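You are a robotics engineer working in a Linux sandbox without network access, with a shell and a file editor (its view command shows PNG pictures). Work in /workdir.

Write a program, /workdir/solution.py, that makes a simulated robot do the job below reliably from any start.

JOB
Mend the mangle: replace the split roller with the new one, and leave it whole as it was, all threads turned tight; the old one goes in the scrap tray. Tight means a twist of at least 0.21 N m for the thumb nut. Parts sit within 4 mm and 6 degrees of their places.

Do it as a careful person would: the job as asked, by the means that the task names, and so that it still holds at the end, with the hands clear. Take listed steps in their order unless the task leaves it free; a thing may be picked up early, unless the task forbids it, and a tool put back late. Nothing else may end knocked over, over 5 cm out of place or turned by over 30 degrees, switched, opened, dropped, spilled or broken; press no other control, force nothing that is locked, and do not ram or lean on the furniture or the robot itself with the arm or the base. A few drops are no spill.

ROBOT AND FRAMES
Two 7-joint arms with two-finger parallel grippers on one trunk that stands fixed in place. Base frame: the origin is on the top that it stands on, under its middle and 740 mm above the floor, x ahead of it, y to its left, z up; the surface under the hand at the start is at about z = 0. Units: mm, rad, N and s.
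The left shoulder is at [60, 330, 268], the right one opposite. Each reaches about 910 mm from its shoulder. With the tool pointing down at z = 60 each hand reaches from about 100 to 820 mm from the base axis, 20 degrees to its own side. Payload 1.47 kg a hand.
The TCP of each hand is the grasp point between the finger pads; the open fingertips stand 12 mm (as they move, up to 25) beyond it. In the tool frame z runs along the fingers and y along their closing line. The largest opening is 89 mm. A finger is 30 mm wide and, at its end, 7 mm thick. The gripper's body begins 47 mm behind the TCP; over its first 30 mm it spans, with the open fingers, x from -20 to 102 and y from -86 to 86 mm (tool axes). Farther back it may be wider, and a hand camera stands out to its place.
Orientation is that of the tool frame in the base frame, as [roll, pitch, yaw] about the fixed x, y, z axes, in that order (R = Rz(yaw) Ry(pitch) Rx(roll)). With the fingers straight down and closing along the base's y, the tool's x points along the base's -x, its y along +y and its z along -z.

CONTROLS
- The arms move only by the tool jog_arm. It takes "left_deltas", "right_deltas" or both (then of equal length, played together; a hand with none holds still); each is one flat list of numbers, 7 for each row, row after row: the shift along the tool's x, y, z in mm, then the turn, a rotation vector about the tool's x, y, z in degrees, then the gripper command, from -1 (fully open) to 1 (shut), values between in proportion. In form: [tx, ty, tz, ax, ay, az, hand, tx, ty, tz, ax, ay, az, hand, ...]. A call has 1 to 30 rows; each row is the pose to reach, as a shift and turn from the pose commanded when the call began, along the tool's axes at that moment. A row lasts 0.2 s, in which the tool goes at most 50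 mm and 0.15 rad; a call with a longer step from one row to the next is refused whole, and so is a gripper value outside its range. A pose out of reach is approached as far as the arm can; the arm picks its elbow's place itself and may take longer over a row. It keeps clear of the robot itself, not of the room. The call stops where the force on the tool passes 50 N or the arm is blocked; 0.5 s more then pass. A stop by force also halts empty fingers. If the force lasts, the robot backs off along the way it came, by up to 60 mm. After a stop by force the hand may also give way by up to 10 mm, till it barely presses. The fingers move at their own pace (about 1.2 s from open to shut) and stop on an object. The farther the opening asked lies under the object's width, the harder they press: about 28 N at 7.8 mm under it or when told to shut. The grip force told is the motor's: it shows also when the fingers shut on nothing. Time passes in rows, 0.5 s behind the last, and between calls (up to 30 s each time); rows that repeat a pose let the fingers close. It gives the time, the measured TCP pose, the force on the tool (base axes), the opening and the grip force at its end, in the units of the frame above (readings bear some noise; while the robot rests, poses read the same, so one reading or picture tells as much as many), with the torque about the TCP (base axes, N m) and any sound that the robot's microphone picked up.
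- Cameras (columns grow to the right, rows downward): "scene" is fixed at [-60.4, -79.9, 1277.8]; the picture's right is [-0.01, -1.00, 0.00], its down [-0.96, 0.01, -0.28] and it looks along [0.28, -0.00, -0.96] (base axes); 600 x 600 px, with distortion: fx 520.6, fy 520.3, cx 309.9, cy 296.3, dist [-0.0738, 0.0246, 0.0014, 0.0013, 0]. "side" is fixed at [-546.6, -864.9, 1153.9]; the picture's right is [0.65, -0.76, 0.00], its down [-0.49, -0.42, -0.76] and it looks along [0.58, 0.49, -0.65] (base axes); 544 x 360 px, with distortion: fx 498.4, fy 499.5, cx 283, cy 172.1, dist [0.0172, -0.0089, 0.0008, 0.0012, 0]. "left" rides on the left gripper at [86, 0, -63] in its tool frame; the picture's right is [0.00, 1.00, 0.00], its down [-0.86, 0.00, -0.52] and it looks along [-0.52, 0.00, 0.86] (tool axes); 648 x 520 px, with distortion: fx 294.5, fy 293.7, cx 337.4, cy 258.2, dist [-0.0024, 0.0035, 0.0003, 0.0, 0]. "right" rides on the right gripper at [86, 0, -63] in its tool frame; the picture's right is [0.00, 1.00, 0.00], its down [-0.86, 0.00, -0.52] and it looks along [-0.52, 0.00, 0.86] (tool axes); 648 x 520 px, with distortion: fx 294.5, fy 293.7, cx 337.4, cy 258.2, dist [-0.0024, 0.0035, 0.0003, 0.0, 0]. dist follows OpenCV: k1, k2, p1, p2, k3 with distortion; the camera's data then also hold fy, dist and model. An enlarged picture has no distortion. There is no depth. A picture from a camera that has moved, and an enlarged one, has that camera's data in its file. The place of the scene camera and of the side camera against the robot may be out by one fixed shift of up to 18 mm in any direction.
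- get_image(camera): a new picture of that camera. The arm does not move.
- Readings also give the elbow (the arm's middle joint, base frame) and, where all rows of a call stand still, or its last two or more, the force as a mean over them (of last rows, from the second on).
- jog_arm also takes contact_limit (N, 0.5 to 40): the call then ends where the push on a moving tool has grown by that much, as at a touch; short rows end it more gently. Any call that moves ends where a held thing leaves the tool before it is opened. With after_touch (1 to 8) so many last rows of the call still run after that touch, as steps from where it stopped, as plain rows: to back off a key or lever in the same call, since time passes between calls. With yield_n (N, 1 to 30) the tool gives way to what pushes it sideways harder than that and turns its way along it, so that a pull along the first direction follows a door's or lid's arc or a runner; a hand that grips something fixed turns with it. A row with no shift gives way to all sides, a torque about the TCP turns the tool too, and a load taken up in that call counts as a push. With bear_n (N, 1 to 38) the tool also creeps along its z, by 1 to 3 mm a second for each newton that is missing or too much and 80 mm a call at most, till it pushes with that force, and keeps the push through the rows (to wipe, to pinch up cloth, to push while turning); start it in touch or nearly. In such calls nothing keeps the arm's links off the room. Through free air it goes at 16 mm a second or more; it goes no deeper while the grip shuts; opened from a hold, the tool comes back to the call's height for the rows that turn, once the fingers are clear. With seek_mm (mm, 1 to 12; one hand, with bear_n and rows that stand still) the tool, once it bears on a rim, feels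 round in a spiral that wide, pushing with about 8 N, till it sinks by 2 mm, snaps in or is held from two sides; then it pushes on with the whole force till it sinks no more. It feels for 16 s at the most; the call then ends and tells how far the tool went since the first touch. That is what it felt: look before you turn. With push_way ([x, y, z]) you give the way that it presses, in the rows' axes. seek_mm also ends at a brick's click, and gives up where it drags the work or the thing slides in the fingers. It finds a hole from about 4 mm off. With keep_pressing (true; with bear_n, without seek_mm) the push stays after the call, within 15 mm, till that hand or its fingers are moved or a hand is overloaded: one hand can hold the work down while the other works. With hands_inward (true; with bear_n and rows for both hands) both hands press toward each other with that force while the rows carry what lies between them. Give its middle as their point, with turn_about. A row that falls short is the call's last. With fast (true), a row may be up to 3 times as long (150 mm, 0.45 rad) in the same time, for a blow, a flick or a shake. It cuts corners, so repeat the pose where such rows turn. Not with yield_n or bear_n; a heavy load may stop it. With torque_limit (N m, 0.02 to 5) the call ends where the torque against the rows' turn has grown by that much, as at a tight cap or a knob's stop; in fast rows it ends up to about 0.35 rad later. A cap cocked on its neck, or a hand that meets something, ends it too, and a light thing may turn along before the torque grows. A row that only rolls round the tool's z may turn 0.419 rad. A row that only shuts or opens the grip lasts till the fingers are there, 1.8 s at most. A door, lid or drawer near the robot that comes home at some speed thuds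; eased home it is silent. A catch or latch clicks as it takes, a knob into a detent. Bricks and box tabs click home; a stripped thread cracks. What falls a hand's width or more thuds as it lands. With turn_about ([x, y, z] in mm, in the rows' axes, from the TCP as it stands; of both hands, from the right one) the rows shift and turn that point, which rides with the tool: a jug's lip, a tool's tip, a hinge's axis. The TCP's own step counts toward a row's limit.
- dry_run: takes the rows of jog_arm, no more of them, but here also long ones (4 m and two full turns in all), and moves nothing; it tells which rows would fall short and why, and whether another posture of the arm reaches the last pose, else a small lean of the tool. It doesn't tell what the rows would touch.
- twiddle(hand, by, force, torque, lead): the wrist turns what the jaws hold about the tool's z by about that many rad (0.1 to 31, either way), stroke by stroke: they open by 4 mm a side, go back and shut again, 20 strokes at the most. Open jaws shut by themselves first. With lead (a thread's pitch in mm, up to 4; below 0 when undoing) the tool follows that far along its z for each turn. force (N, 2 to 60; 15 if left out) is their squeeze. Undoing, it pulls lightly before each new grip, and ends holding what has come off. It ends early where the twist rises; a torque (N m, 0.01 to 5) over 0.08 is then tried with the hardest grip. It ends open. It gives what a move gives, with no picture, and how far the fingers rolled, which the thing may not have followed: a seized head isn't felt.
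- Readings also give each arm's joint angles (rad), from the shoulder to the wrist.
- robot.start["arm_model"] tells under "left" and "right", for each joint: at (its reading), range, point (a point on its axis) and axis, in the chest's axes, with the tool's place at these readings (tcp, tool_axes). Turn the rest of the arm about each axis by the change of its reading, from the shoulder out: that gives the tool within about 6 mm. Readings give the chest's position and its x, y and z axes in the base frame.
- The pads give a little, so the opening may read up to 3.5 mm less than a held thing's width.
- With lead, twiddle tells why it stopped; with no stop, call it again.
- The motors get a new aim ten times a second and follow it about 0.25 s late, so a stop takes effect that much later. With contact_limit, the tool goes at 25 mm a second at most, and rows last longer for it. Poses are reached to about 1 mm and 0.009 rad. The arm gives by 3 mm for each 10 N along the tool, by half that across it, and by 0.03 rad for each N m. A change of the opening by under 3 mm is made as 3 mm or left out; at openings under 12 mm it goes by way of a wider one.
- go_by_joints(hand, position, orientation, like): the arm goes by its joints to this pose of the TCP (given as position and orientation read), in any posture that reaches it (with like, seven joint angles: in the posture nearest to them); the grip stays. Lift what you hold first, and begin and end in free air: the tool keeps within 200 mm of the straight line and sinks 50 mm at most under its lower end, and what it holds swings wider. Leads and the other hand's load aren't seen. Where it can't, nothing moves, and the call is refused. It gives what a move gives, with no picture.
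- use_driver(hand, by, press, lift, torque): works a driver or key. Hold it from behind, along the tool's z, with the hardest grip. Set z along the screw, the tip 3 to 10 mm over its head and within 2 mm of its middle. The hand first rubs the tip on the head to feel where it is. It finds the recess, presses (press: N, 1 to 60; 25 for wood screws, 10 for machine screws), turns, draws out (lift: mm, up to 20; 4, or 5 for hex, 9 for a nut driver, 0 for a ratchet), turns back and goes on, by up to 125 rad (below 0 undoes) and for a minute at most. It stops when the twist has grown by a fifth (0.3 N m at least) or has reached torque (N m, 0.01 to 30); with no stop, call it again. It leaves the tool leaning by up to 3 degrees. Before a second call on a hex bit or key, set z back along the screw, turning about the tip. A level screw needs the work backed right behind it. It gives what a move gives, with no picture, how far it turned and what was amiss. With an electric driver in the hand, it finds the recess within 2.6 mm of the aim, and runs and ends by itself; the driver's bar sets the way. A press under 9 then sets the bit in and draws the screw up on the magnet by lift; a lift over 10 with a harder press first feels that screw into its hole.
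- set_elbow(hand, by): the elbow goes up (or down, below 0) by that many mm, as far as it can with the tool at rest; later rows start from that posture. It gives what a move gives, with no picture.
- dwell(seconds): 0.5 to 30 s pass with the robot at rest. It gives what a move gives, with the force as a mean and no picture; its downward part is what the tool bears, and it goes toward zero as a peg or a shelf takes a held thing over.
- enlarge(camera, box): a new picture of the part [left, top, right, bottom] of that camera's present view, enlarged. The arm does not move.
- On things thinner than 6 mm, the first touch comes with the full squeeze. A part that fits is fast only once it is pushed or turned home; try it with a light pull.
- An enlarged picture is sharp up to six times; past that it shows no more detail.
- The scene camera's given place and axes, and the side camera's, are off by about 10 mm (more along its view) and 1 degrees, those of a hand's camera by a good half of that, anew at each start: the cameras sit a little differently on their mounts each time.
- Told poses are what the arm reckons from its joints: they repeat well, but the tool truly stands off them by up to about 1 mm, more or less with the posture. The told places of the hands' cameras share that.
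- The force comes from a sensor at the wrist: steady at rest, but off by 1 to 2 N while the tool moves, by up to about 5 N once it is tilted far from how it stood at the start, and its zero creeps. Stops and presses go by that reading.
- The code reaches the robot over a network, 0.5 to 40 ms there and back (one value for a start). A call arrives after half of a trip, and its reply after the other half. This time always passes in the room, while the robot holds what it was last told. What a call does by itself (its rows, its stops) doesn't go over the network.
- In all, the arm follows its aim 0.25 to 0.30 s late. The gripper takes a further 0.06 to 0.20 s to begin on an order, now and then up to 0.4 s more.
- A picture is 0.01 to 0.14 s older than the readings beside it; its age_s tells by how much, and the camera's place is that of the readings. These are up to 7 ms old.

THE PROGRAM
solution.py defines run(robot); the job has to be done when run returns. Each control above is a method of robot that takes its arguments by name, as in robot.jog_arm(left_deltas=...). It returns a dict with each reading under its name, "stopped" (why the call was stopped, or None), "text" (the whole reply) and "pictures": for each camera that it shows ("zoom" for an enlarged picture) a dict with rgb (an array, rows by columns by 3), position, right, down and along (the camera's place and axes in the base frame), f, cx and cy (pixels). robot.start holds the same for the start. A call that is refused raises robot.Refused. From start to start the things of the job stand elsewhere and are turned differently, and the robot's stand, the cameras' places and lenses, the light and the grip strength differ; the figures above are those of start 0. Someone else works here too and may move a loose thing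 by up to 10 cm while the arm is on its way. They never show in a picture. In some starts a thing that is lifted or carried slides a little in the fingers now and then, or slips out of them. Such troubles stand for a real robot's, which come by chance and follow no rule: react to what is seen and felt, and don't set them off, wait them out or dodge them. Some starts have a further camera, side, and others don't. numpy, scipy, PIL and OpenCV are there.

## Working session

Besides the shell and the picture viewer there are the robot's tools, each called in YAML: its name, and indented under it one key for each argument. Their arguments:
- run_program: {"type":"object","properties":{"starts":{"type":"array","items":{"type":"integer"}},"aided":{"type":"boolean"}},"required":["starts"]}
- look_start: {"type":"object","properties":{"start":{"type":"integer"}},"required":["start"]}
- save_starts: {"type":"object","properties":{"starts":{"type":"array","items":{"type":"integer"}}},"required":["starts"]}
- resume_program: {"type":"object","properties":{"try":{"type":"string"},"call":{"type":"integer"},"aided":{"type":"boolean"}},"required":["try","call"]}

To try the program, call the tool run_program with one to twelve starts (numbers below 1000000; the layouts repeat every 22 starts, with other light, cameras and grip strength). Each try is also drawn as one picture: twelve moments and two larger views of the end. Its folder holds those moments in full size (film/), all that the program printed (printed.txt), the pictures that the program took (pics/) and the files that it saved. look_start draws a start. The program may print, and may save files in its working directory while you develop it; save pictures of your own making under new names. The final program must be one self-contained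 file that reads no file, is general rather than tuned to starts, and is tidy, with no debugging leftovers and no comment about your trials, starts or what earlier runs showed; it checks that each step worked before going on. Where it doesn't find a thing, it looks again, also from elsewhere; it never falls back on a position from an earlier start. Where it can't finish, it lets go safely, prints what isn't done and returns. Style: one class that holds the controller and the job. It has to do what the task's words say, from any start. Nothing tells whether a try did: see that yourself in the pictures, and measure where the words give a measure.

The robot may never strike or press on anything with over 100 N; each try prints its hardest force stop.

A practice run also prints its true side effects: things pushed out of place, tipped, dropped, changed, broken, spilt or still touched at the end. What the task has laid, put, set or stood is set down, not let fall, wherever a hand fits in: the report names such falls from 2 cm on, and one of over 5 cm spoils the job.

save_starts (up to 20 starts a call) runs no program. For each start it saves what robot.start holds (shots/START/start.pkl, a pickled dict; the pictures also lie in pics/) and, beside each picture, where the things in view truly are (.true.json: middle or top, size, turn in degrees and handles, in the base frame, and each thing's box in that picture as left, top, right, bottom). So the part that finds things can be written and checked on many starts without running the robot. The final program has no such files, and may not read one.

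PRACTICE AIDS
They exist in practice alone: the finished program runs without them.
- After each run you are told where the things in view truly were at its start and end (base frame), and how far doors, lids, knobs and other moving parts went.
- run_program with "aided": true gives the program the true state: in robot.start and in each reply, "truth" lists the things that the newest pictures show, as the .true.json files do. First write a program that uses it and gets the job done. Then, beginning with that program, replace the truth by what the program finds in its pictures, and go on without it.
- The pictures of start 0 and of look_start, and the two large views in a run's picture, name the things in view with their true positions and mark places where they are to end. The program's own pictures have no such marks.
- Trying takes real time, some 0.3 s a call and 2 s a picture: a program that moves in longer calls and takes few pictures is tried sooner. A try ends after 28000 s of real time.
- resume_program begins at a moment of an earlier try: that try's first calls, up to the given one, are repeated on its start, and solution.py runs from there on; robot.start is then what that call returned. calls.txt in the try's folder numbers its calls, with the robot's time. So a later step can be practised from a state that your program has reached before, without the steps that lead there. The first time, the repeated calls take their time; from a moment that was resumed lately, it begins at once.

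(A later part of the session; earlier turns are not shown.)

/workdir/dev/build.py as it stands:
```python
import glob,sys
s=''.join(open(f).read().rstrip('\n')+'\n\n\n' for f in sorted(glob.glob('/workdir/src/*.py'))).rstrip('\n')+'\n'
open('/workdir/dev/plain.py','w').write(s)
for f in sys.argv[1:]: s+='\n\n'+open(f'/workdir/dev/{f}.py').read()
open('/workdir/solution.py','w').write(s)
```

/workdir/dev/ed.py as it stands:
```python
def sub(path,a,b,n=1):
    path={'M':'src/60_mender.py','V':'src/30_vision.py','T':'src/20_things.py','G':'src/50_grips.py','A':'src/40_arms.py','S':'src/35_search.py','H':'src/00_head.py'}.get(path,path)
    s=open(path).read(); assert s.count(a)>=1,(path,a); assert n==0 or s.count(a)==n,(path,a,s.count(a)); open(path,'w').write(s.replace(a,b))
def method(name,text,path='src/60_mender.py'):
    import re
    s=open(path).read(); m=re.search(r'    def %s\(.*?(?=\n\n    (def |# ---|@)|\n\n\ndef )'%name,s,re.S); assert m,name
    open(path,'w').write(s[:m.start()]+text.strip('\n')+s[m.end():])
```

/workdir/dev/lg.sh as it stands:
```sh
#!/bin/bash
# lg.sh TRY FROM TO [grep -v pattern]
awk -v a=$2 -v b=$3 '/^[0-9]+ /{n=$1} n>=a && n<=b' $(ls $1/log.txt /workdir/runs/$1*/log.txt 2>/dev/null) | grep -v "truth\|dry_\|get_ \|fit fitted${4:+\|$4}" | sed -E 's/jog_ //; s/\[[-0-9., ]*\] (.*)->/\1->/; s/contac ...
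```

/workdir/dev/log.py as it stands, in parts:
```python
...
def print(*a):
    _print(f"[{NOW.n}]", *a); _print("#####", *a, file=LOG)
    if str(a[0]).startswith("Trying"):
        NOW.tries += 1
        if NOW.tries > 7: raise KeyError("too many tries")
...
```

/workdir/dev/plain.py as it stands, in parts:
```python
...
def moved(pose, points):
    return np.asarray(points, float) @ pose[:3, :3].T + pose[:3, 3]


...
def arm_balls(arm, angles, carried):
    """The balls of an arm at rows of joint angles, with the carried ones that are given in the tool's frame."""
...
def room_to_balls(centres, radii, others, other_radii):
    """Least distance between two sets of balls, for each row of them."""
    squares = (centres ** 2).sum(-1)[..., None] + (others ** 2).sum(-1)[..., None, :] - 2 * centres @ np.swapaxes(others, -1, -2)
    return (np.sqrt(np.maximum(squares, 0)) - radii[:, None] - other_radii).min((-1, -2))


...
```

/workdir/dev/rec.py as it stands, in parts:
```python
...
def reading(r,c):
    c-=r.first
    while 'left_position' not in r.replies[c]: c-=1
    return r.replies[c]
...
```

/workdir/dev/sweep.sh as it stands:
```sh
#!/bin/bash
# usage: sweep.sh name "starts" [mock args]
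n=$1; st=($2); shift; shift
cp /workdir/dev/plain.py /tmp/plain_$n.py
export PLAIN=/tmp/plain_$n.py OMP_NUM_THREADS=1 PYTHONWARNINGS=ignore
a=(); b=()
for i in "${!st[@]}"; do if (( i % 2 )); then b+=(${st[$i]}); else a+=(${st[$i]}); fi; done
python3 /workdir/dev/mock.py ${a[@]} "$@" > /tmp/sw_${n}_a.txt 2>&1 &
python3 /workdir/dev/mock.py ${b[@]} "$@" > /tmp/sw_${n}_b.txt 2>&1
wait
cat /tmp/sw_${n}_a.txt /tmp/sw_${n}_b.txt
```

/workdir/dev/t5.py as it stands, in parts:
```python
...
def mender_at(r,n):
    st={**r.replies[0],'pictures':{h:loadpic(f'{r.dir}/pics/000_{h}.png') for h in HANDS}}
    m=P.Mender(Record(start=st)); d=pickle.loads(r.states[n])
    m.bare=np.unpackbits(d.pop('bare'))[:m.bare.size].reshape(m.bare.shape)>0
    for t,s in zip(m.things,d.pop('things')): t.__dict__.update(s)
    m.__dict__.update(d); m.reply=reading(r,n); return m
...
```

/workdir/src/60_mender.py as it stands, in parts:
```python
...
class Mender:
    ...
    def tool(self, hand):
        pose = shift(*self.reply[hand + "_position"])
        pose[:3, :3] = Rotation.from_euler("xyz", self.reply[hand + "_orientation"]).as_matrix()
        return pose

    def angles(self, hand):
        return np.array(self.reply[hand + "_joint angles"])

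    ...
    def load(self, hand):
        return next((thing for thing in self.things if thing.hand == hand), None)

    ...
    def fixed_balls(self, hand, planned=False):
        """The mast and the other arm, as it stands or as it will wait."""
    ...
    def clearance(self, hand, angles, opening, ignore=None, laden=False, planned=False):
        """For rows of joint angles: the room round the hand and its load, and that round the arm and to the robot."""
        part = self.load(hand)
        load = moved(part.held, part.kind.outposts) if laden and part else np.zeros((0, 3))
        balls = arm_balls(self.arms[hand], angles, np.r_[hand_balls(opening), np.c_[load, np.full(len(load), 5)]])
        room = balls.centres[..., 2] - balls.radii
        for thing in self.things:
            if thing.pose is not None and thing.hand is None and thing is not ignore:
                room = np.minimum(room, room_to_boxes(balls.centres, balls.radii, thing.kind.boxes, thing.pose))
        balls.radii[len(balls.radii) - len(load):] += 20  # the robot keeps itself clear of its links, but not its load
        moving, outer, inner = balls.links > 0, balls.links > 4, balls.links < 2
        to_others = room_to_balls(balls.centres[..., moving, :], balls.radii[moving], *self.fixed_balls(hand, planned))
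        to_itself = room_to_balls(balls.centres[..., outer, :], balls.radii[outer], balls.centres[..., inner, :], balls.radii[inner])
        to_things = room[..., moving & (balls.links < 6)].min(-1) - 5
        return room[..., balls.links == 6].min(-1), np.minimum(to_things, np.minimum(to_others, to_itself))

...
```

```bash
cd /workdir; grep -n "Trying\|Stopped" runs/018_start*/printed.txt | cut -c1-220 | head -70
```

```text
runs/018_start100/printed.txt:7:[160] Trying again: the left arm fell short of its way.
runs/018_start100/printed.txt:8:[162] Trying again: the left hand finds no way with the split roller.
runs/018_start100/printed.txt:9:[164] Trying again: the left hand finds no way with the split roller.
runs/018_start100/printed.txt:10:[164] Trying again: the left hand finds no way with the split roller.
runs/018_start100/printed.txt:11:[164] Trying again: the left hand finds no way with the split roller.
runs/018_start100/printed.txt:12:[164] Trying again: the left hand finds no way with the split roller.
runs/018_start100/printed.txt:13:[164] Trying again: the left hand finds no way with the split roller.
runs/018_start100/printed.txt:14:[164] Trying again: the left hand finds no way with the split roller.
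runs/018_start100/printed.txt:39:    print(f"Trying again: {snag}.")
runs/018_start102/printed.txt:1:[60] Stopped: the scrap tray isn't to be seen. Not done: take off the first thumb nut, take off the second thumb nut, take off the top bar, take off the leaf spring, take off the first bea
runs/018_start104/printed.txt:3:[100] Trying again: the top bar has slipped out of the fingers.
runs/018_start105/printed.txt:1:[60] Stopped: the scrap tray isn't to be seen. Not done: take off the first thumb nut, take off the second thumb nut, take off the top bar, take off the leaf spring, take off the first bea
runs/018_start107/printed.txt:10:[306] Trying again: the first bearing block doesn't sit in its place.
runs/018_start108/printed.txt:9:[201] Trying again: the second bearing block has slipped out of the fingers.
runs/018_start108/printed.txt:14:[216] Trying again: the second bearing block has slipped out of the fingers.
runs/018_start108/printed.txt:20:[388] Trying again: the first thumb nut has slipped out of the fingers.
runs/018_start110/printed.txt:1:[63] Stopped: the scrap tray isn't to be seen. Not done: take off the first thumb nut, take off the second thumb nut, take off the top bar, take off the leaf spring, take off the first bea
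runs/018_start111/printed.txt:1:[57] Trying again: the first thumb nut sticks in the mangle.
runs/018_start111/printed.txt:2:[59] Trying again: the first thumb nut has slipped out of the fingers.
runs/018_start111/printed.txt:3:[102] Trying again: the first thumb nut isn't to be seen.
runs/018_start111/printed.txt:4:[140] Trying again: the first thumb nut isn't to be seen.
runs/018_start111/printed.txt:5:[195] Trying again: the first thumb nut isn't to be seen.
runs/018_start111/printed.txt:6:[250] Trying again: the first thumb nut isn't to be seen.
runs/018_start111/printed.txt:7:[309] Trying again: the first thumb nut isn't to be seen.
runs/018_start111/printed.txt:8:[369] Trying again: the first thumb nut isn't to be seen.
runs/018_start111/printed.txt:39:    print(f"Trying again: {snag}.")
```

```bash
cd /workdir; W=230 dev/lg.sh 018_start100 154 163; cat > /tmp/q.py <<'E'
import sys,warnings; warnings.simplefilter('ignore'); sys.path.insert(0,'/workdir/dev')
from t5 import *
r=load('018_start100')
for n in (160,162):
    m=mender_at(r,max(k for k in r.states if k<=n)); m.reply=reading(r,n); h='left'; part=m.load(h)
    load_=moved(m.tool(h)@part.held,part.kind.outposts)
    own=arm_balls(m.arms[h],m.angles(h),np.zeros((0,4))); c,rad=m.fixed_balls(h); k=len(m.mast)
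    rr=np.full(len(load_),5.)
    print(n,m.tool(h)[:3,3],'own',room_to_balls(load_,rr,own.centres[own.links<2],own.radii[own.links<2]),'other',room_to_balls(load_,rr,c[:-k],rad[:-k]),'mast',room_to_balls(load_,rr,c[-k:],rad[-k:]))
E
python3 /tmp/q.py
```

```text
154 t299 L take>move 2r -> [428.9,-60.2,188.2] (0.2 -0.2 -174.3) F[-0.2,-0.5,0.0] T[0.07,-0.03,0.01] w55.6 
155 t302 L take>move 10r {'cl': 5} -> [428.9,-60.9,140.6] (0.2 -0.2 -174.2) F[0.0,-0.3,0.2] T[0.04,0.01,0.01] w55.6 
156 t303 L take>grip 1r -> [428.2,-61.2,140.6] (0.2 0.0 -174.3) F[-0.41,-0.16,0.56] T[0.0,0.45,-0.05] w43.6 
157 t307 L rise>move 17r {'cl': 14.0} -> [428.9,-60.3,225.1] (0.1 0.0 -173.9) F[-0.1,-0.4,-5.4] T[0.05,-0.01,0.01] w43.6 
158 t308 L rise>move 3r -> [429.0,-60.7,287.4] (0.1 -0.1 -173.9) F[0.1,-0.1,-5.4] T[0.02,0.02,0.01] w43.6 
160 t314 L carry>go 17r -> [11.0,112.8,228.0] (-0.2 -1.6 -88.0) F[11.6,-39.2,-15.4] T[-0.44,0.24,-1.42] w45.2 TEXT the left upper arm leant on something,up to 41 N|hardest press of base,trunk or arm so far: 41 N
##### Trying again: the left arm fell short of its way.
162 t315 L bring>back_off 3r -> [11.6,117.6,305.1] (1.5 -0.8 -88.2) F[13.0,-9.9,-3.1] T[-0.3,-0.73,-1.6] w47.2 TEXT the left upper arm leant on something,up to 48 N|hardest press of base,trunk or arm so far: 48 N
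##### Trying again: the left hand finds no way with the split roller.
160 [ 11.  112.8 228. ] own 9.911817188855622 other 190.23465490809133 mast -4.858014177422476
162 [ 11.6 117.6 305.1] own -22.194057950125938 other 165.68200197800152 mast 19.32947704978038
```

```bash
cd /workdir; python3 - <<'E'
import sys,re; sys.path.insert(0,'dev')
from ed import *
L='''        balls.radii[len(balls.radii) - len(load):] += 20  # the robot keeps itself clear of its links, but not its load
'''
sub('M',L,'')
sub('M','''        to_itself = room_to_balls(''',L+'''        to_itself = room_to_balls(''')
E
python3 dev/build.py; time dev/sweep.sh A "16 12 6 10" -s 1;  time dev/sweep.sh A "16 0 1 2 3 4 5 6 7 8 9 10" -s 2 -t 0.02
```

```text
== start 16: bad [] notes 0 sim 595 cpu 19 calls 363 pics 56 real 34
== start 6: bad [] notes 0 sim 619 cpu 19 calls 344 pics 53 real 34
== start 12: bad [] notes 0 sim 645 cpu 22 calls 380 pics 56 real 38
   !! call 180 t 329 right link 6 hits new by 1.7
   !! call 180 t 330 right link 6 hits new by 2.1
== start 10: bad [] notes 2 sim 637 cpu 18 calls 357 pics 53 real 33
Still running in the background as job /tmp/bash_jobs.1000/a57119b4671a (pid 7222).
real	1m11.741s
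user	2m15.692s
sys	0m2.905s
```

```bash
sleep 30; cat /tmp/sw_A_a.txt /tmp/sw_A_b.txt | cut -c1-200
```

```text
   !! call 180 t 294 (trouble) old slides
    182 Trying again: the split roller found no even ground.
   !! call 201 t 329 left link 6 hits new by 2.1
   !! call 201 t 329 left link 6 hits new by 2.4
   !! call 201 t 329 left link 6 hits new by 2.3
   !! call 210 t 339 (trouble) new slides
   !! call 249 t 391 (trouble) first bearing block slides
   !! call 267 t 415 (trouble) leaf spring slips out
   !! call 267 t 415 leaf spring fell 253
    267 Trying again: the leaf spring has slipped out of the fingers.
== start 16: bad [] notes 8 sim 618 cpu 20 calls 387 pics 57 real 35
   !! call 170 t 287 (trouble) old slides
== start 1: bad [] notes 1 sim 570 cpu 20 calls 352 pics 53 real 33
   !! call 82 t 184 (trouble) first thumb nut slips out
   !! call 82 t 184 first thumb nut fell 222
    82 Trying again: the second thumb nut has slipped out of the fingers.
   !! call 124 t 241 (trouble) top bar slips out
   !! call 124 t 241 top bar fell 169
    124 Trying again: the top bar has slipped out of the fingers.
   !! call 141 t 256 (trouble) top bar slips out
   !! call 141 t 256 top bar fell 60
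    141 Trying again: the top bar has slipped out of the fingers.
   !! call 213 t 358 (trouble) old slides
   !! call 213 t 358 (trouble) old slips out
   !! call 213 t 358 old fell 78
   !! call 213 t 359 left link 6 hits old by 1.8
    213 Trying again: the split roller has slipped out of the fingers.
   !! call 247 t 396 (trouble) new slides
   !! call 247 t 398 (trouble) new slips out
   !! call 247 t 398 new fell 252
    247 Trying again: the new roller has slipped out of the fingers.
    265 Trying again: no hand gets to the new roller.
    277 Trying again: no hand gets to the new roller.
    289 Trying again: no hand gets to the new roller.
    301 Trying again: no hand gets to the new roller.
    313 Trying again: no hand gets to the new roller.
    325 Trying again: no hand gets to the new roller.
    337 Trying again: no hand gets to the new roller.
    349 Trying again: no hand gets to the new roller.
    361 Trying again: no hand gets to the new roller.
    361 Stopped: the new roller couldn't be brought to its place. Not done: put in the new roller, put back the second bearing block, put back the first bearing block, put back the leaf spring, put ba
== start 3: bad ['first thumb nut', 'second thumb nut', 'top bar', 'leaf spring', 'first bearing block', 'second bearing block', 'new'] notes 13 sim 561 cpu 128 calls 363 pics 74 real 141
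   !! call 81 t 187 (trouble) first thumb nut slides
   !! call 95 t 206 (trouble) top bar slides
   !! call 111 t 225 (trouble) leaf spring slides
    115 Trying again: the leaf spring found no even ground.
   !! call 117 t 231 (trouble) leaf spring slips out
   !! call 117 t 231 leaf spring fell 125
    117 Trying again: the leaf spring has slipped out of the fingers.
   !! call 295 t 457 (trouble) first thumb nut slides
== start 5: bad [] notes 6 sim 607 cpu 20 calls 362 pics 54 real 34
   !! call 101 t 210 (trouble) top bar slips out
   !! call 101 t 210 top bar fell 237
    101 Trying again: the top bar has slipped out of the fingers.
   !! call 151 t 270 (trouble) second bearing block slips out
   !! call 151 t 270 second bearing block fell 221
    151 Trying again: the first bearing block has slipped out of the fingers.
    188 Trying again: the first bearing block isn't to be seen.
    230 Trying again: the first bearing block isn't to be seen.
    273 Trying again: the first bearing block isn't to be seen.
    326 Trying again: the first bearing block isn't to be seen.
    366 Trying again: the first bearing block isn't to be seen.
    407 Trying again: the first bearing block isn't to be seen.
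   !! call 444 t 858 (trouble) leaf spring moved
   !! call 444 t 860 (trouble) second thumb nut moved
    445 Trying again: the first bearing block isn't to be seen.
    483 Trying again: the first bearing block isn't to be seen.
    521 Trying again: the first bearing block isn't to be seen.
    521 Stopped: the first bearing block couldn't be brought to its place. Not done: take off the first bearing block, take off the second bearing block, scrap the split roller, put in the new roller,
== start 7: bad ['first thumb nut', 'second thumb nut', 'top bar', 'leaf spring', 'second bearing block', 'old', 'new'] notes 6 sim 1045 cpu 261 calls 523 pics 117 real 279
   !! call 81 t 180 (trouble) first thumb nut slides
   !! call 97 t 200 (trouble) top bar slides
== start 0: bad [] notes 2 sim 593 cpu 17 calls 350 pics 53 real 32
   !! call 256 t 405 (trouble) top bar slips out
   !! call 256 t 405 top bar fell 116
    256 Trying again: the top bar has slipped out of the fingers.
== start 2: bad [] notes 2 sim 591 cpu 17 calls 359 pics 56 real 32
   !! call 152 t 272 (trouble) second thumb nut moved
   !! call 181 t 310 (trouble) new slips out
   !! call 181 t 310 new fell 113
    181 Trying again: the new roller has slipped out of the fingers.
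   !! call 198 t 330 (trouble) new slips out
   !! call 198 t 330 new fell 368
    198 Trying again: the new roller has slipped out of the fingers.
    216 Trying again: no hand gets to the new roller.
    228 Trying again: no hand gets to the new roller.
    240 Trying again: no hand gets to the new roller.
    252 Trying again: no hand gets to the new roller.
    264 Trying again: no hand gets to the new roller.
    276 Trying again: no hand gets to the new roller.
    288 Trying again: no hand gets to the new roller.
    300 Trying again: no hand gets to the new roller.
    300 Stopped: the new roller couldn't be brought to its place. Not done: put in the new roller, put back the second bearing block, put back the first bearing block, put back the leaf spring, put ba
   !! call 302 t 466 (trouble) second thumb nut moved
== start 4: bad ['first thumb nut', 'second thumb nut', 'top bar', 'leaf spring', 'first bearing block', 'second bearing block', 'new'] notes 6 sim 471 cpu 104 calls 302 pics 63 real 115
   !! call 84 t 197 (trouble) second thumb nut slides
   !! call 118 t 252 (trouble) leaf spring slips out
   !! call 118 t 252 leaf spring fell 114
    118 Trying again: the leaf spring has slipped out of the fingers.
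   !! call 204 t 368 (trouble) second bearing block slides
   !! call 213 t 382 (trouble) second thumb nut moved
== start 6: bad [] notes 5 sim 616 cpu 19 calls 350 pics 53 real 34
   !! call 146 t 268 (trouble) first bearing block slips out
   !! call 146 t 268 first bearing block fell 36
    146 Trying again: the second bearing block has slipped out of the fingers.
   !! call 169 t 297 (trouble) old slips out
   !! call 169 t 297 old fell 237
    169 Trying again: the split roller has slipped out of the fingers.
   !! call 183 t 311 old hits top bar by 7.6
== start 8: bad [] notes 5 sim 637 cpu 21 calls 396 pics 60 real 37
   !! call 51 t 111 (trouble) second thumb nut slips out
   !! call 51 t 111 second thumb nut fell 137
    51 Trying again: the first thumb nut has slipped out of the fingers.
   !! call 176 t 313 (trouble) old slips out
   !! call 176 t 313 old fell 130
    176 Trying again: the split roller has slipped out of the fingers.
   !! call 205 t 349 right link 6 hits new by 2.5
   !! call 205 t 349 right link 6 hits new by 2.3
   !! call 273 t 439 (trouble) leaf spring slides
   !! call 378 t 604 right hits table
   !! call 379 t 605 second thumb nut let go tilted
== start 10: bad [] notes 9 sim 691 cpu 32 calls 423 pics 65 real 48
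```

```bash
cd /workdir; kill -- -7222 2>/dev/null; python3 dev/build.py log
```

```text
(no output)
```

run_program:
  starts: [112,113,114,115,116,117,118,119,120,121,122,123]
  aided: true

```text
start 112: the program ran to its end; ended at 662 s after 363 calls; force stops 0; side effects: none; picture: runs/020_start112/film.png
truly, at the start (base frame, mm): mangle frame middle [227.0, 246.0, 117.0], turned -100.0 degrees; crank roller middle [221.0, 215.0, 64.0], turned -100.0 degrees; new roller middle [350.0, -250.0, 34.0], turned 0.0 degrees; bearing block middle [247.0, 364.0, 160.0], turned 80.0 degrees; bearing block middle [206.0, 127.0, 160.0], turned -100.0 degrees; leaf spring middle [227.0, 246.0, 190.0], turned -100.0 degrees; top bar middle [227.0, 246.0, 210.0], turned -100.0 degrees; thumb nut middle [227.0, 368.0, 227.0], turned -100.0 degrees; thumb nut middle [226.0, 124.0, 227.0], turned -100.0 degrees; split roller middle [227.0, 246.0, 129.0], turned -100.0 degrees; scrap top [365.0, 474.0, 4.0], turned -91.0 degrees
truly, at the end (base frame, mm): mangle frame middle [227.0, 246.0, 117.0], turned -100.0 degrees; crank roller middle [221.0, 215.0, 64.0], turned -100.0 degrees; new roller middle [226.0, 246.0, 129.0], turned 80.0 degrees; bearing block middle [248.0, 364.0, 160.0], turned 80.0 degrees; bearing block middle [206.0, 127.0, 160.0], turned -100.0 degrees; leaf spring middle [227.0, 245.0, 190.0], turned -100.0 degrees; top bar middle [227.0, 246.0, 210.0], turned -100.0 degrees; thumb nut middle [227.0, 368.0, 227.0], turned -120.0 degrees; thumb nut middle [226.0, 124.0, 227.0], turned -127.0 degrees; split roller middle [362.0, 471.0, 26.0], turned 179.0 degrees; scrap top [365.0, 474.0, 4.0], turned -91.0 degrees
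[60] Done: take off the first thumb nut.
[90] Done: take off the second thumb nut.
[106] Done: take off the top bar.
[122] Done: take off the leaf spring.
[138] Done: take off the first bearing block.
[158] Done: take off the second bearing block.
[178] Done: scrap the split roller.
[197] Done: put in the new roller.
[215] Done: put back the second bearing block.
[235] Done: put back the first bearing block.
[257] Done: put back the leaf spring.
[275] Done: put back the top bar.
[314] Done: put back the second thumb nut.
[361] Done: put back the first thumb nut.
[363] cpu 19 t 662.4

start 113: the program ran to its end; ended at 295 s after 181 calls; force stops 0; side effects: none; picture: runs/020_start113/film.png
truly, at the start (base frame, mm): mangle frame middle [190.0, 4.0, 117.0], turned -98.0 degrees; crank roller middle [185.0, -26.0, 64.0], turned -98.0 degrees; new roller middle [300.0, -300.0, 34.0], turned 0.0 degrees; bearing block middle [207.0, 123.0, 160.0], turned 82.0 degrees; leaf spring middle [190.0, 4.0, 190.0], turned -98.0 degrees; top bar middle [190.0, 4.0, 210.0], turned -98.0 degrees; thumb nut middle [186.0, 126.0, 227.0], turned -98.0 degrees; thumb nut middle [193.0, -117.0, 227.0], turned -98.0 degrees; split roller middle [190.0, 4.0, 129.0], turned -98.0 degrees; scrap top [308.0, 413.0, 4.0], turned -71.0 degrees
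truly, at the end (base frame, mm): mangle frame middle [190.0, 4.0, 117.0], turned -98.0 degrees; crank roller middle [185.0, -26.0, 64.0], turned -98.0 degrees; new roller middle [300.0, -300.0, 34.0], turned 0.0 degrees; bearing block middle [207.0, 123.0, 160.0], turned 82.0 degrees; bearing block middle [172.0, -115.0, 160.0], turned -98.0 degrees; leaf spring middle [190.0, 4.0, 170.0], turned -98.0 degrees; top bar middle [496.0, 181.0, 8.0], turned -69.0 degrees; thumb nut middle [400.0, 85.0, 9.0], turned -77.0 degrees; thumb nut middle [376.0, -59.0, 9.0], turned -35.0 degrees; split roller middle [190.0, 4.0, 129.0], turned -98.0 degrees; scrap top [308.0, 413.0, 4.0], turned -71.0 degrees; roller rest middle [300.0, -300.0, 19.0], turned -90.0 degrees; shirt board middle [80.0, -170.0, -190.0], turned 90.0 degrees
[56] Done: take off the first thumb nut.
[83] Done: take off the second thumb nut.
[99] Done: take off the top bar.
[108] Trying again: the leaf spring has slipped out of the fingers.
[121] Trying again: the fingers missed the leaf spring.
[131] Trying again: the fingers missed the leaf spring.
[141] Trying again: the fingers missed the leaf spring.
[151] Trying again: the fingers missed the leaf spring.
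[161] Trying again: the fingers missed the leaf spring.
[171] Trying again: the fingers missed the leaf spring.
[181] Trying again: the fingers missed the leaf spring.
[181] Traceback (most recent call last):
  File "solution.py", line 1713, in bring
    chances = 2 * self.take(part, place)
                  ~~~~~~~~~^^^^^^^^^^^^^
  File "solution.py", line 1446, in take
    raise RuntimeError(f"the fingers missed the {part.name}")
RuntimeError: the fingers missed the leaf spring

During handling of the above exception, another exception occurred:

Traceback (most recent call last):
  File "solution.py", line 1852, in run
    body(NOW.mender)
    ~~~~^^^^^^^^^^^^
  File "solution.py", line 1848, in body
    def body(m): m.mend()
                 ~~~~~~^^
  File "solution.py", line 1733, in mend
    self.bring(*steps[0][:2])
    ~~~~~~~~~~^^^^^^^^^^^^^^^
  File "solution.py", line 1722, in bring
    print(f"Trying again: {snag}.")
    ~~~~~^^^^^^^^^^^^^^^^^^^^^^^^^^
  File "solution.py", line 1772, in print
    if NOW.tries > 7: raise KeyError("too many tries")
                      ^^^^^^^^^^^^^^^^^^^^^^^^^^^^^^^^
KeyError: 'too many tries'

[181] cpu 11 t 294.5

start 114: the program ran to its end; ended at 645 s after 346 calls; force stops 0; side effects: none; picture: runs/020_start114/film.png
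truly, at the start (base frame, mm): mangle frame middle [175.0, 55.0, 117.0], turned -92.0 degrees; crank roller middle [174.0, 24.0, 64.0], turned -92.0 degrees; new roller middle [300.0, -300.0, 34.0], turned 0.0 degrees; bearing block middle [179.0, 175.0, 160.0], turned 88.0 degrees; bearing block middle [171.0, -65.0, 160.0], turned -92.0 degrees; leaf spring middle [175.0, 55.0, 190.0], turned -92.0 degrees; top bar middle [175.0, 55.0, 210.0], turned -92.0 degrees; thumb nut middle [158.0, 176.0, 227.0], turned -92.0 degrees; thumb nut middle [192.0, -65.0, 227.0], turned -92.0 degrees; split roller middle [175.0, 55.0, 129.0], turned -92.0 degrees; scrap top [294.0, 433.0, 4.0], turned -70.0 degrees
truly, at the end (base frame, mm): mangle frame middle [175.0, 55.0, 117.0], turned -92.0 degrees; crank roller middle [174.0, 24.0, 64.0], turned -92.0 degrees; new roller middle [175.0, 55.0, 129.0], turned 88.0 degrees; bearing block middle [179.0, 175.0, 160.0], turned 88.0 degrees; bearing block middle [171.0, -65.0, 160.0], turned -92.0 degrees; leaf spring middle [175.0, 55.0, 189.0], turned -92.0 degrees; top bar middle [175.0, 55.0, 210.0], turned -92.0 degrees; thumb nut middle [158.0, 176.0, 227.0], turned -66.0 degrees; thumb nut middle [192.0, -66.0, 227.0], turned -99.0 degrees; split roller middle [293.0, 433.0, 26.0], turned -160.0 degrees; scrap top [294.0, 433.0, 4.0], turned -70.0 degrees
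[56] Done: take off the first thumb nut.
[82] Done: take off the second thumb nut.
[98] Done: take off the top bar.
[114] Done: take off the leaf spring.
[130] Done: take off the first bearing block.
[146] Done: take off the second bearing block.
[163] Done: scrap the split roller.
[181] Done: put in the new roller.
[199] Done: put back the second bearing block.
[219] Done: put back the first bearing block.
[241] Done: put back the leaf spring.
[259] Done: put back the top bar.
[296] Done: put back the second thumb nut.
[343] Done: put back the first thumb nut.
[346] cpu 19 t 644.6

start 115: the program ran to its end; ended at 747 s after 395 calls; force stops 0; side effects: none; picture: runs/020_start115/film.png
truly, at the start (base frame, mm): mangle frame middle [168.0, 10.0, 117.0], turned -79.0 degrees; crank roller middle [173.0, -20.0, 64.0], turned -79.0 degrees; new roller middle [216.0, -437.0, 29.0], turned 83.0 degrees; bearing block middle [145.0, 129.0, 160.0], turned 101.0 degrees; bearing block middle [190.0, -108.0, 160.0], turned -79.0 degrees; leaf spring middle [168.0, 10.0, 190.0], turned -79.0 degrees; top bar middle [168.0, 10.0, 210.0], turned -79.0 degrees; thumb nut middle [125.0, 124.0, 227.0], turned -79.0 degrees; thumb nut middle [211.0, -104.0, 227.0], turned -79.0 degrees; split roller middle [168.0, 10.0, 129.0], turned -79.0 degrees; scrap top [317.0, 306.0, 4.0], turned -106.0 degrees
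truly, at the end (base frame, mm): mangle frame middle [168.0, 10.0, 117.0], turned -79.0 degrees; crank roller middle [173.0, -20.0, 64.0], turned -79.0 degrees; new roller middle [168.0, 10.0, 129.0], turned 101.0 degrees; bearing block middle [145.0, 129.0, 161.0], turned 101.0 degrees; bearing block middle [190.0, -108.0, 161.0], turned -79.0 degrees; leaf spring middle [167.0, 11.0, 190.0], turned -79.0 degrees; top bar middle [167.0, 12.0, 210.0], turned -79.0 degrees; thumb nut middle [124.0, 124.0, 227.0], turned -8.0 degrees; thumb nut middle [211.0, -103.0, 227.0], turned -115.0 degrees; split roller middle [316.0, 306.0, 26.0], turned -16.0 degrees; scrap top [317.0, 306.0, 4.0], turned -106.0 degrees
[76] Done: take off the first thumb nut.
[102] Done: take off the second thumb nut.
[118] Done: take off the top bar.
[135] Done: take off the leaf spring.
[155] Done: take off the first bearing block.
[172] Done: take off the second bearing block.
[189] Done: scrap the split roller.
[195] Trying again: the fingers met something on their way to the new roller.
[216] Done: put in the new roller.
[240] Done: put back the second bearing block.
[265] Done: put back the first bearing block.
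[285] Done: put back the leaf spring.
[303] Done: put back the top bar.
[343] Done: put back the second thumb nut.
[393] Done: put back the first thumb nut.
[395] cpu 28 t 747.4

start 116: the program ran to its end; ended at 728 s after 423 calls; force stops 0; side effects: none; picture: runs/020_start116/film.png
truly, at the start (base frame, mm): mangle frame middle [396.0, -76.0, 117.0], turned 20.0 degrees; crank roller middle [425.0, -66.0, 64.0], turned 20.0 degrees; new roller middle [850.0, -21.0, 30.0], turned 160.0 degrees; bearing block middle [282.0, -117.0, 160.0], turned -160.0 degrees; bearing block middle [509.0, -35.0, 160.0], turned 20.0 degrees; leaf spring middle [396.0, -76.0, 190.0], turned 20.0 degrees; top bar middle [396.0, -76.0, 210.0], turned 20.0 degrees; thumb nut middle [290.0, -136.0, 227.0], turned 20.0 degrees; thumb nut middle [501.0, -16.0, 227.0], turned 20.0 degrees; split roller middle [396.0, -76.0, 129.0], turned 20.0 degrees; scrap top [143.0, 51.0, 4.0], turned 5.0 degrees
truly, at the end (base frame, mm): mangle frame middle [396.0, -76.0, 117.0], turned 20.0 degrees; crank roller middle [425.0, -66.0, 64.0], turned 20.0 degrees; new roller middle [395.0, -76.0, 129.0], turned -160.0 degrees; bearing block middle [282.0, -116.0, 161.0], turned -160.0 degrees; bearing block middle [508.0, -35.0, 161.0], turned 20.0 degrees; leaf spring middle [395.0, -75.0, 190.0], turned 20.0 degrees; top bar middle [396.0, -75.0, 210.0], turned 20.0 degrees; thumb nut middle [290.0, -136.0, 227.0], turned -14.0 degrees; thumb nut middle [501.0, -16.0, 227.0], turned 26.0 degrees; split roller middle [144.0, 52.0, 26.0], turned 95.0 degrees
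[55] Done: take off the first thumb nut.
[81] Done: take off the second thumb nut.
[100] Done: take off the top bar.
[116] Done: take off the leaf spring.
[132] Done: take off the first bearing block.
[148] Done: take off the second bearing block.
[165] Done: scrap the split roller.
[214] Done: put in the new roller.
[240] Done: put back the second bearing block.
[258] Done: put back the first bearing block.
[296] Done: put back the leaf spring.
[307] Trying again: the top bar has slipped out of the fingers.
[331] Done: put back the top bar.
[373] Done: put back the second thumb nut.
[420] Done: put back the first thumb nut.
[423] cpu 22 t 727.9

start 117: the program ran to its end; ended at 707 s after 376 calls; force stops 0; side effects: none; picture: runs/020_start117/film.png
truly, at the start (base frame, mm): mangle frame middle [169.0, -98.0, 117.0], turned -74.0 degrees; crank roller middle [177.0, -128.0, 64.0], turned -74.0 degrees; new roller middle [226.0, -475.0, 30.0], turned -69.0 degrees; bearing block middle [137.0, 18.0, 160.0], turned 106.0 degrees; bearing block middle [201.0, -214.0, 160.0], turned -74.0 degrees; leaf spring middle [169.0, -98.0, 190.0], turned -74.0 degrees; top bar middle [169.0, -98.0, 210.0], turned -74.0 degrees; thumb nut middle [117.0, 12.0, 227.0], turned -74.0 degrees; thumb nut middle [222.0, -208.0, 227.0], turned -74.0 degrees; split roller middle [169.0, -98.0, 129.0], turned -74.0 degrees; scrap top [340.0, 275.0, 4.0], turned -73.0 degrees
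truly, at the end (base frame, mm): mangle frame middle [169.0, -98.0, 117.0], turned -74.0 degrees; crank roller middle [177.0, -128.0, 64.0], turned -74.0 degrees; new roller middle [169.0, -97.0, 129.0], turned -74.0 degrees; bearing block middle [136.0, 18.0, 160.0], turned 106.0 degrees; bearing block middle [201.0, -214.0, 160.0], turned -74.0 degrees; leaf spring middle [169.0, -98.0, 189.0], turned -75.0 degrees; top bar middle [169.0, -98.0, 210.0], turned -75.0 degrees; thumb nut middle [117.0, 12.0, 227.0], turned 96.0 degrees; thumb nut middle [221.0, -208.0, 227.0], turned -113.0 degrees; split roller middle [340.0, 276.0, 26.0], turned -163.0 degrees; scrap top [340.0, 275.0, 4.0], turned -73.0 degrees
[58] Done: take off the first thumb nut.
[89] Done: take off the second thumb nut.
[105] Done: take off the top bar.
[122] Done: take off the leaf spring.
[141] Done: take off the first bearing block.
[158] Done: take off the second bearing block.
[176] Done: scrap the split roller.
[203] Done: put in the new roller.
[224] Done: put back the second bearing block.
[250] Done: put back the first bearing block.
[273] Done: put back the leaf spring.
[291] Done: put back the top bar.
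[332] Done: put back the second thumb nut.
[374] Done: put back the first thumb nut.
[376] cpu 19 t 707.0

start 118: the program ran to its end; ended at 675 s after 360 calls; force stops 0; side effects: none; picture: runs/020_start118/film.png
truly, at the start (base frame, mm): mangle frame middle [176.0, -29.0, 117.0], turned -82.0 degrees; crank roller middle [180.0, -60.0, 64.0], turned -82.0 degrees; new roller middle [350.0, -350.0, 34.0], turned 0.0 degrees; bearing block middle [160.0, 90.0, 160.0], turned 98.0 degrees; bearing block middle [192.0, -148.0, 160.0], turned -82.0 degrees; leaf spring middle [176.0, -29.0, 190.0], turned -82.0 degrees; top bar middle [176.0, -29.0, 210.0], turned -82.0 degrees; thumb nut middle [139.0, 87.0, 227.0], turned -82.0 degrees; thumb nut middle [212.0, -145.0, 227.0], turned -82.0 degrees; split roller middle [176.0, -29.0, 129.0], turned -82.0 degrees; scrap top [367.0, 339.0, 4.0], turned -95.0 degrees; roller rest middle [350.0, -350.0, 19.0], turned -90.0 degrees
truly, at the end (base frame, mm): mangle frame middle [176.0, -29.0, 117.0], turned -82.0 degrees; crank roller middle [180.0, -60.0, 64.0], turned -82.0 degrees; new roller middle [176.0, -30.0, 129.0], turned -82.0 degrees; bearing block middle [159.0, 90.0, 160.0], turned 98.0 degrees; bearing block middle [192.0, -149.0, 160.0], turned -82.0 degrees; leaf spring middle [175.0, -29.0, 190.0], turned -82.0 degrees; top bar middle [175.0, -29.0, 210.0], turned 98.0 degrees; thumb nut middle [139.0, 87.0, 227.0], turned -57.0 degrees; thumb nut middle [212.0, -145.0, 227.0], turned -39.0 degrees; split roller middle [367.0, 338.0, 26.0], turned -5.0 degrees; scrap top [367.0, 339.0, 4.0], turned -95.0 degrees
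[56] Done: take off the first thumb nut.
[86] Done: take off the second thumb nut.
[102] Done: take off the top bar.
[118] Done: take off the leaf spring.
[134] Done: take off the first bearing block.
[154] Done: take off the second bearing block.
[173] Done: scrap the split roller.
[194] Done: put in the new roller.
[216] Done: put back the second bearing block.
[235] Done: put back the first bearing block.
[253] Done: put back the leaf spring.
[275] Done: put back the top bar.
[314] Done: put back the second thumb nut.
[358] Done: put back the first thumb nut.
[360] cpu 19 t 675.5

start 119: the program ran to its end; ended at 731 s after 409 calls; force stops 0; side effects: none; picture: runs/020_start119/film.png
truly, at the start (base frame, mm): mangle frame middle [177.0, -35.0, 117.0], turned -81.0 degrees; crank roller middle [182.0, -65.0, 64.0], turned -81.0 degrees; new roller middle [300.0, -400.0, 34.0], turned 0.0 degrees; bearing block middle [157.0, 84.0, 160.0], turned 99.0 degrees; bearing block middle [197.0, -153.0, 160.0], turned -81.0 degrees; leaf spring middle [177.0, -35.0, 190.0], turned -81.0 degrees; top bar middle [177.0, -35.0, 210.0], turned -81.0 degrees; thumb nut middle [136.0, 80.0, 227.0], turned -81.0 degrees; thumb nut middle [217.0, -150.0, 227.0], turned -81.0 degrees; split roller middle [177.0, -35.0, 129.0], turned -81.0 degrees; scrap top [294.0, 338.0, 4.0], turned -85.0 degrees
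truly, at the end (base frame, mm): mangle frame middle [177.0, -35.0, 117.0], turned -81.0 degrees; crank roller middle [182.0, -65.0, 64.0], turned -81.0 degrees; new roller middle [177.0, -34.0, 129.0], turned -80.0 degrees; bearing block middle [157.0, 84.0, 160.0], turned 99.0 degrees; bearing block middle [196.0, -153.0, 160.0], turned -80.0 degrees; leaf spring middle [177.0, -34.0, 190.0], turned -81.0 degrees; top bar middle [177.0, -34.0, 210.0], turned -81.0 degrees; thumb nut middle [136.0, 80.0, 227.0], turned -55.0 degrees; thumb nut middle [217.0, -150.0, 227.0], turned -97.0 degrees; split roller middle [294.0, 334.0, 26.0], turned 5.0 degrees; scrap top [294.0, 338.0, 4.0], turned -85.0 degrees
[54] Done: take off the first thumb nut.
[81] Done: take off the second thumb nut.
[97] Done: take off the top bar.
[114] Done: take off the leaf spring.
[130] Done: take off the first bearing block.
[146] Done: take off the second bearing block.
[170] Done: scrap the split roller.
[210] Done: put in the new roller.
[250] Done: put back the second bearing block.
[268] Done: put back the first bearing block.
[291] Done: put back the leaf spring.
[309] Done: put back the top bar.
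[318] Trying again: the second thumb nut has slipped out of the fingers.
[363] Done: put back the second thumb nut.
[407] Done: put back the first thumb nut.
[409] cpu 22 t 731.0

start 120: the program ran to its end; ended at 682 s after 362 calls; force stops 0; side effects: none; picture: runs/020_start120/film.png
truly, at the start (base frame, mm): mangle frame middle [442.0, -121.0, 117.0], turned -8.0 degrees; crank roller middle [473.0, -125.0, 64.0], turned -8.0 degrees; new roller middle [814.0, -61.0, 34.0], turned 83.0 degrees; bearing block middle [323.0, -105.0, 160.0], turned 172.0 degrees; bearing block middle [561.0, -138.0, 160.0], turned -8.0 degrees; leaf spring middle [442.0, -121.0, 190.0], turned -8.0 degrees; top bar middle [442.0, -121.0, 210.0], turned -8.0 degrees; thumb nut middle [320.0, -125.0, 227.0], turned -8.0 degrees; thumb nut middle [564.0, -117.0, 227.0], turned -8.0 degrees; split roller middle [442.0, -121.0, 129.0], turned -8.0 degrees; scrap top [165.0, 62.0, 4.0], turned -11.0 degrees
truly, at the end (base frame, mm): mangle frame middle [442.0, -121.0, 117.0], turned -8.0 degrees; crank roller middle [473.0, -125.0, 64.0], turned -8.0 degrees; new roller middle [441.0, -122.0, 129.0], turned 172.0 degrees; bearing block middle [323.0, -104.0, 160.0], turned 172.0 degrees; bearing block middle [562.0, -138.0, 160.0], turned -8.0 degrees; leaf spring middle [442.0, -121.0, 190.0], turned 172.0 degrees; top bar middle [442.0, -121.0, 210.0], turned -8.0 degrees; thumb nut middle [320.0, -125.0, 227.0], turned -13.0 degrees; thumb nut middle [564.0, -117.0, 227.0], turned 91.0 degrees; split roller middle [164.0, 61.0, 26.0], turned -101.0 degrees; scrap top [165.0, 62.0, 4.0], turned -11.0 degrees
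[56] Done: take off the first thumb nut.
[84] Done: take off the second thumb nut.
[106] Done: take off the top bar.
[122] Done: take off the leaf spring.
[138] Done: take off the first bearing block.
[156] Done: take off the second bearing block.
[174] Done: scrap the split roller.
[194] Done: put in the new roller.
[213] Done: put back the second bearing block.
[237] Done: put back the first bearing block.
[255] Done: put back the leaf spring.
[273] Done: put back the top bar.
[320] Done: put back the second thumb nut.
[360] Done: put back the first thumb nut.
[362] cpu 20 t 682.4

start 121: the program ran to its end; ended at 808 s after 463 calls; force stops 0; side effects: none; picture: runs/020_start121/film.png
truly, at the start (base frame, mm): mangle frame middle [230.0, 90.0, 117.0], turned -115.0 degrees; crank roller middle [217.0, 62.0, 64.0], turned -115.0 degrees; new roller middle [350.0, -250.0, 34.0], turned 0.0 degrees; bearing block middle [281.0, 199.0, 160.0], turned 65.0 degrees; bearing block middle [179.0, -19.0, 160.0], turned -115.0 degrees; top bar middle [230.0, 90.0, 210.0], turned -115.0 degrees; thumb nut middle [262.0, 207.0, 227.0], turned -115.0 degrees; thumb nut middle [198.0, -28.0, 227.0], turned -115.0 degrees; split roller middle [230.0, 90.0, 129.0], turned -115.0 degrees; scrap top [363.0, 516.0, 4.0], turned -82.0 degrees
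truly, at the end (base frame, mm): mangle frame middle [230.0, 90.0, 117.0], turned -115.0 degrees; crank roller middle [217.0, 62.0, 64.0], turned -115.0 degrees; new roller middle [231.0, 90.0, 129.0], turned 65.0 degrees; bearing block middle [282.0, 199.0, 160.0], turned 65.0 degrees; bearing block middle [180.0, -19.0, 160.0], turned -115.0 degrees; leaf spring middle [231.0, 90.0, 190.0], turned -115.0 degrees; top bar middle [231.0, 89.0, 210.0], turned -115.0 degrees; thumb nut middle [262.0, 207.0, 227.0], turned -126.0 degrees; thumb nut middle [198.0, -28.0, 227.0], turned -97.0 degrees; split roller middle [363.0, 516.0, 26.0], turned -173.0 degrees; scrap top [364.0, 516.0, 4.0], turned -82.0 degrees
[56] Done: take off the first thumb nut.
[74] Trying again: the second thumb nut has slipped out of the fingers.
[104] Done: take off the second thumb nut.
[120] Done: take off the top bar.
[136] Done: take off the leaf spring.
[153] Done: take off the first bearing block.
[169] Trying again: the second bearing block has slipped out of the fingers.
[200] Trying again: the second bearing block has slipped out of the fingers.
[203] Done: take off the second bearing block.
[226] Done: scrap the split roller.
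[245] Done: put in the new roller.
[274] Trying again: the second bearing block has slipped out of the fingers.
[320] Done: put back the second bearing block.
[345] Done: put back the first bearing block.
[363] Done: put back the leaf spring.
[381] Done: put back the top bar.
[419] Done: put back the second thumb nut.
[460] Done: put back the first thumb nut.
[463] cpu 43 t 807.7

start 122: the program ran to its end; ended at 681 s after 370 calls; force stops 0; side effects: none; picture: runs/020_start122/film.png
truly, at the start (base frame, mm): mangle frame middle [429.0, -61.0, 117.0], turned 6.0 degrees; crank roller middle [460.0, -58.0, 64.0], turned 6.0 degrees; new roller middle [850.0, 50.0, 34.0], turned 90.0 degrees; bearing block middle [309.0, -73.0, 160.0], turned -174.0 degrees; bearing block middle [549.0, -48.0, 160.0], turned 6.0 degrees; leaf spring middle [429.0, -61.0, 190.0], turned 6.0 degrees; top bar middle [429.0, -61.0, 210.0], turned 6.0 degrees; thumb nut middle [312.0, -94.0, 227.0], turned 6.0 degrees; thumb nut middle [546.0, -28.0, 227.0], turned 6.0 degrees; split roller middle [429.0, -61.0, 129.0], turned 6.0 degrees; scrap top [180.0, 50.0, 4.0], turned 5.0 degrees
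truly, at the end (base frame, mm): mangle frame middle [429.0, -61.0, 117.0], turned 6.0 degrees; crank roller middle [460.0, -58.0, 64.0], turned 6.0 degrees; new roller middle [430.0, -60.0, 129.0], turned 6.0 degrees; bearing block middle [310.0, -73.0, 160.0], turned -174.0 degrees; bearing block middle [549.0, -48.0, 160.0], turned 6.0 degrees; leaf spring middle [428.0, -61.0, 190.0], turned 6.0 degrees; top bar middle [429.0, -61.0, 210.0], turned 6.0 degrees; thumb nut middle [312.0, -94.0, 227.0], turned -12.0 degrees; thumb nut middle [546.0, -28.0, 227.0], turned -35.0 degrees; split roller middle [180.0, 50.0, 26.0], turned -85.0 degrees; scrap top [180.0, 50.0, 4.0], turned 5.0 degrees
[56] Done: take off the first thumb nut.
[82] Done: take off the second thumb nut.
[98] Done: take off the top bar.
[117] Done: take off the leaf spring.
[133] Done: take off the first bearing block.
[149] Done: take off the second bearing block.
[168] Done: scrap the split roller.
[186] Done: put in the new roller.
[207] Done: put back the second bearing block.
[227] Done: put back the first bearing block.
[263] Done: put back the leaf spring.
[281] Done: put back the top bar.
[317] Done: put back the second thumb nut.
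[368] Done: put back the first thumb nut.
[370] cpu 20 t 681.3

start 123: the program ran to its end; ended at 390 s after 261 calls; force stops 0; side effects: none; picture: runs/020_start123/film.png
truly, at the start (base frame, mm): mangle frame middle [208.0, 19.0, 117.0], turned -115.0 degrees; crank roller middle [195.0, -9.0, 64.0], turned -115.0 degrees; new roller middle [350.0, -250.0, 34.0], turned 0.0 degrees; bearing block middle [260.0, 127.0, 160.0], turned 65.0 degrees; bearing block middle [157.0, -90.0, 160.0], turned -115.0 degrees; top bar middle [208.0, 19.0, 210.0], turned -115.0 degrees; thumb nut middle [241.0, 136.0, 227.0], turned -115.0 degrees; thumb nut middle [176.0, -99.0, 227.0], turned -115.0 degrees; split roller middle [208.0, 19.0, 129.0], turned -115.0 degrees; scrap top [338.0, 480.0, 4.0], turned -87.0 degrees
truly, at the end (base frame, mm): mangle frame middle [208.0, 19.0, 117.0], turned -115.0 degrees; crank roller middle [195.0, -9.0, 64.0], turned -115.0 degrees; new roller middle [350.0, -250.0, 34.0], turned 0.0 degrees; bearing block middle [260.0, 127.0, 160.0], turned 65.0 degrees; bearing block middle [157.0, -90.0, 160.0], turned -115.0 degrees; leaf spring middle [208.0, 19.0, 190.0], turned -115.0 degrees; top bar middle [208.0, 19.0, 210.0], turned -115.0 degrees; thumb nut middle [678.0, -161.0, 18.0], turned 151.0 degrees; thumb nut middle [176.0, -99.0, 227.0], turned -115.0 degrees; split roller middle [208.0, 19.0, 129.0], turned -115.0 degrees; scrap top [338.0, 480.0, 4.0], turned -87.0 degrees; mangle leaflet middle [615.0, -300.0, 133.0], turned -90.0 degrees; roller rest middle [350.0, -250.0, 19.0], turned -90.0 degrees
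[50] Trying again: the first thumb nut has slipped out of the fingers.
[119] Trying again: the first thumb nut isn't to be seen.
[171] Trying again: the first thumb nut isn't to be seen.
[213] Trying again: no hand gets to the first thumb nut.
[225] Trying again: no hand gets to the first thumb nut.
[237] Trying again: no hand gets to the first thumb nut.
[249] Trying again: no hand gets to the first thumb nut.
[261] Trying again: no hand gets to the first thumb nut.
[261] Traceback (most recent call last):
  File "solution.py", line 1713, in bring
    chances = 2 * self.take(part, place)
                  ~~~~~~~~~^^^^^^^^^^^^^
  File "solution.py", line 1435, in take
    taking, tool = self.approach(part, place)
                   ~~~~~~~~~~~~~^^^^^^^^^^^^^
  File "solution.py", line 1424, in approach
    raise RuntimeError(f"no hand gets to the {part.name}")
RuntimeError: no hand gets to the first thumb nut

During handling of the above exception, another exception occurred:

Traceback (most recent call last):
  File "solution.py", line 1852, in run
    body(NOW.mender)
    ~~~~^^^^^^^^^^^^
  File "solution.py", line 1848, in body
    def body(m): m.mend()
                 ~~~~~~^^
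  File "solution.py", line 1733, in mend
    self.bring(*steps[0][:2])
    ~~~~~~~~~~^^^^^^^^^^^^^^^
  File "solution.py", line 1722, in bring
    print(f"Trying again: {snag}.")
    ~~~~~^^^^^^^^^^^^^^^^^^^^^^^^^^
  File "solution.py", line 1772, in print
    if NOW.tries > 7: raise KeyError("too many tries")
                      ^^^^^^^^^^^^^^^^^^^^^^^^^^^^^^^^
KeyError: 'too many tries'

[261] cpu 48 t 389.8
```

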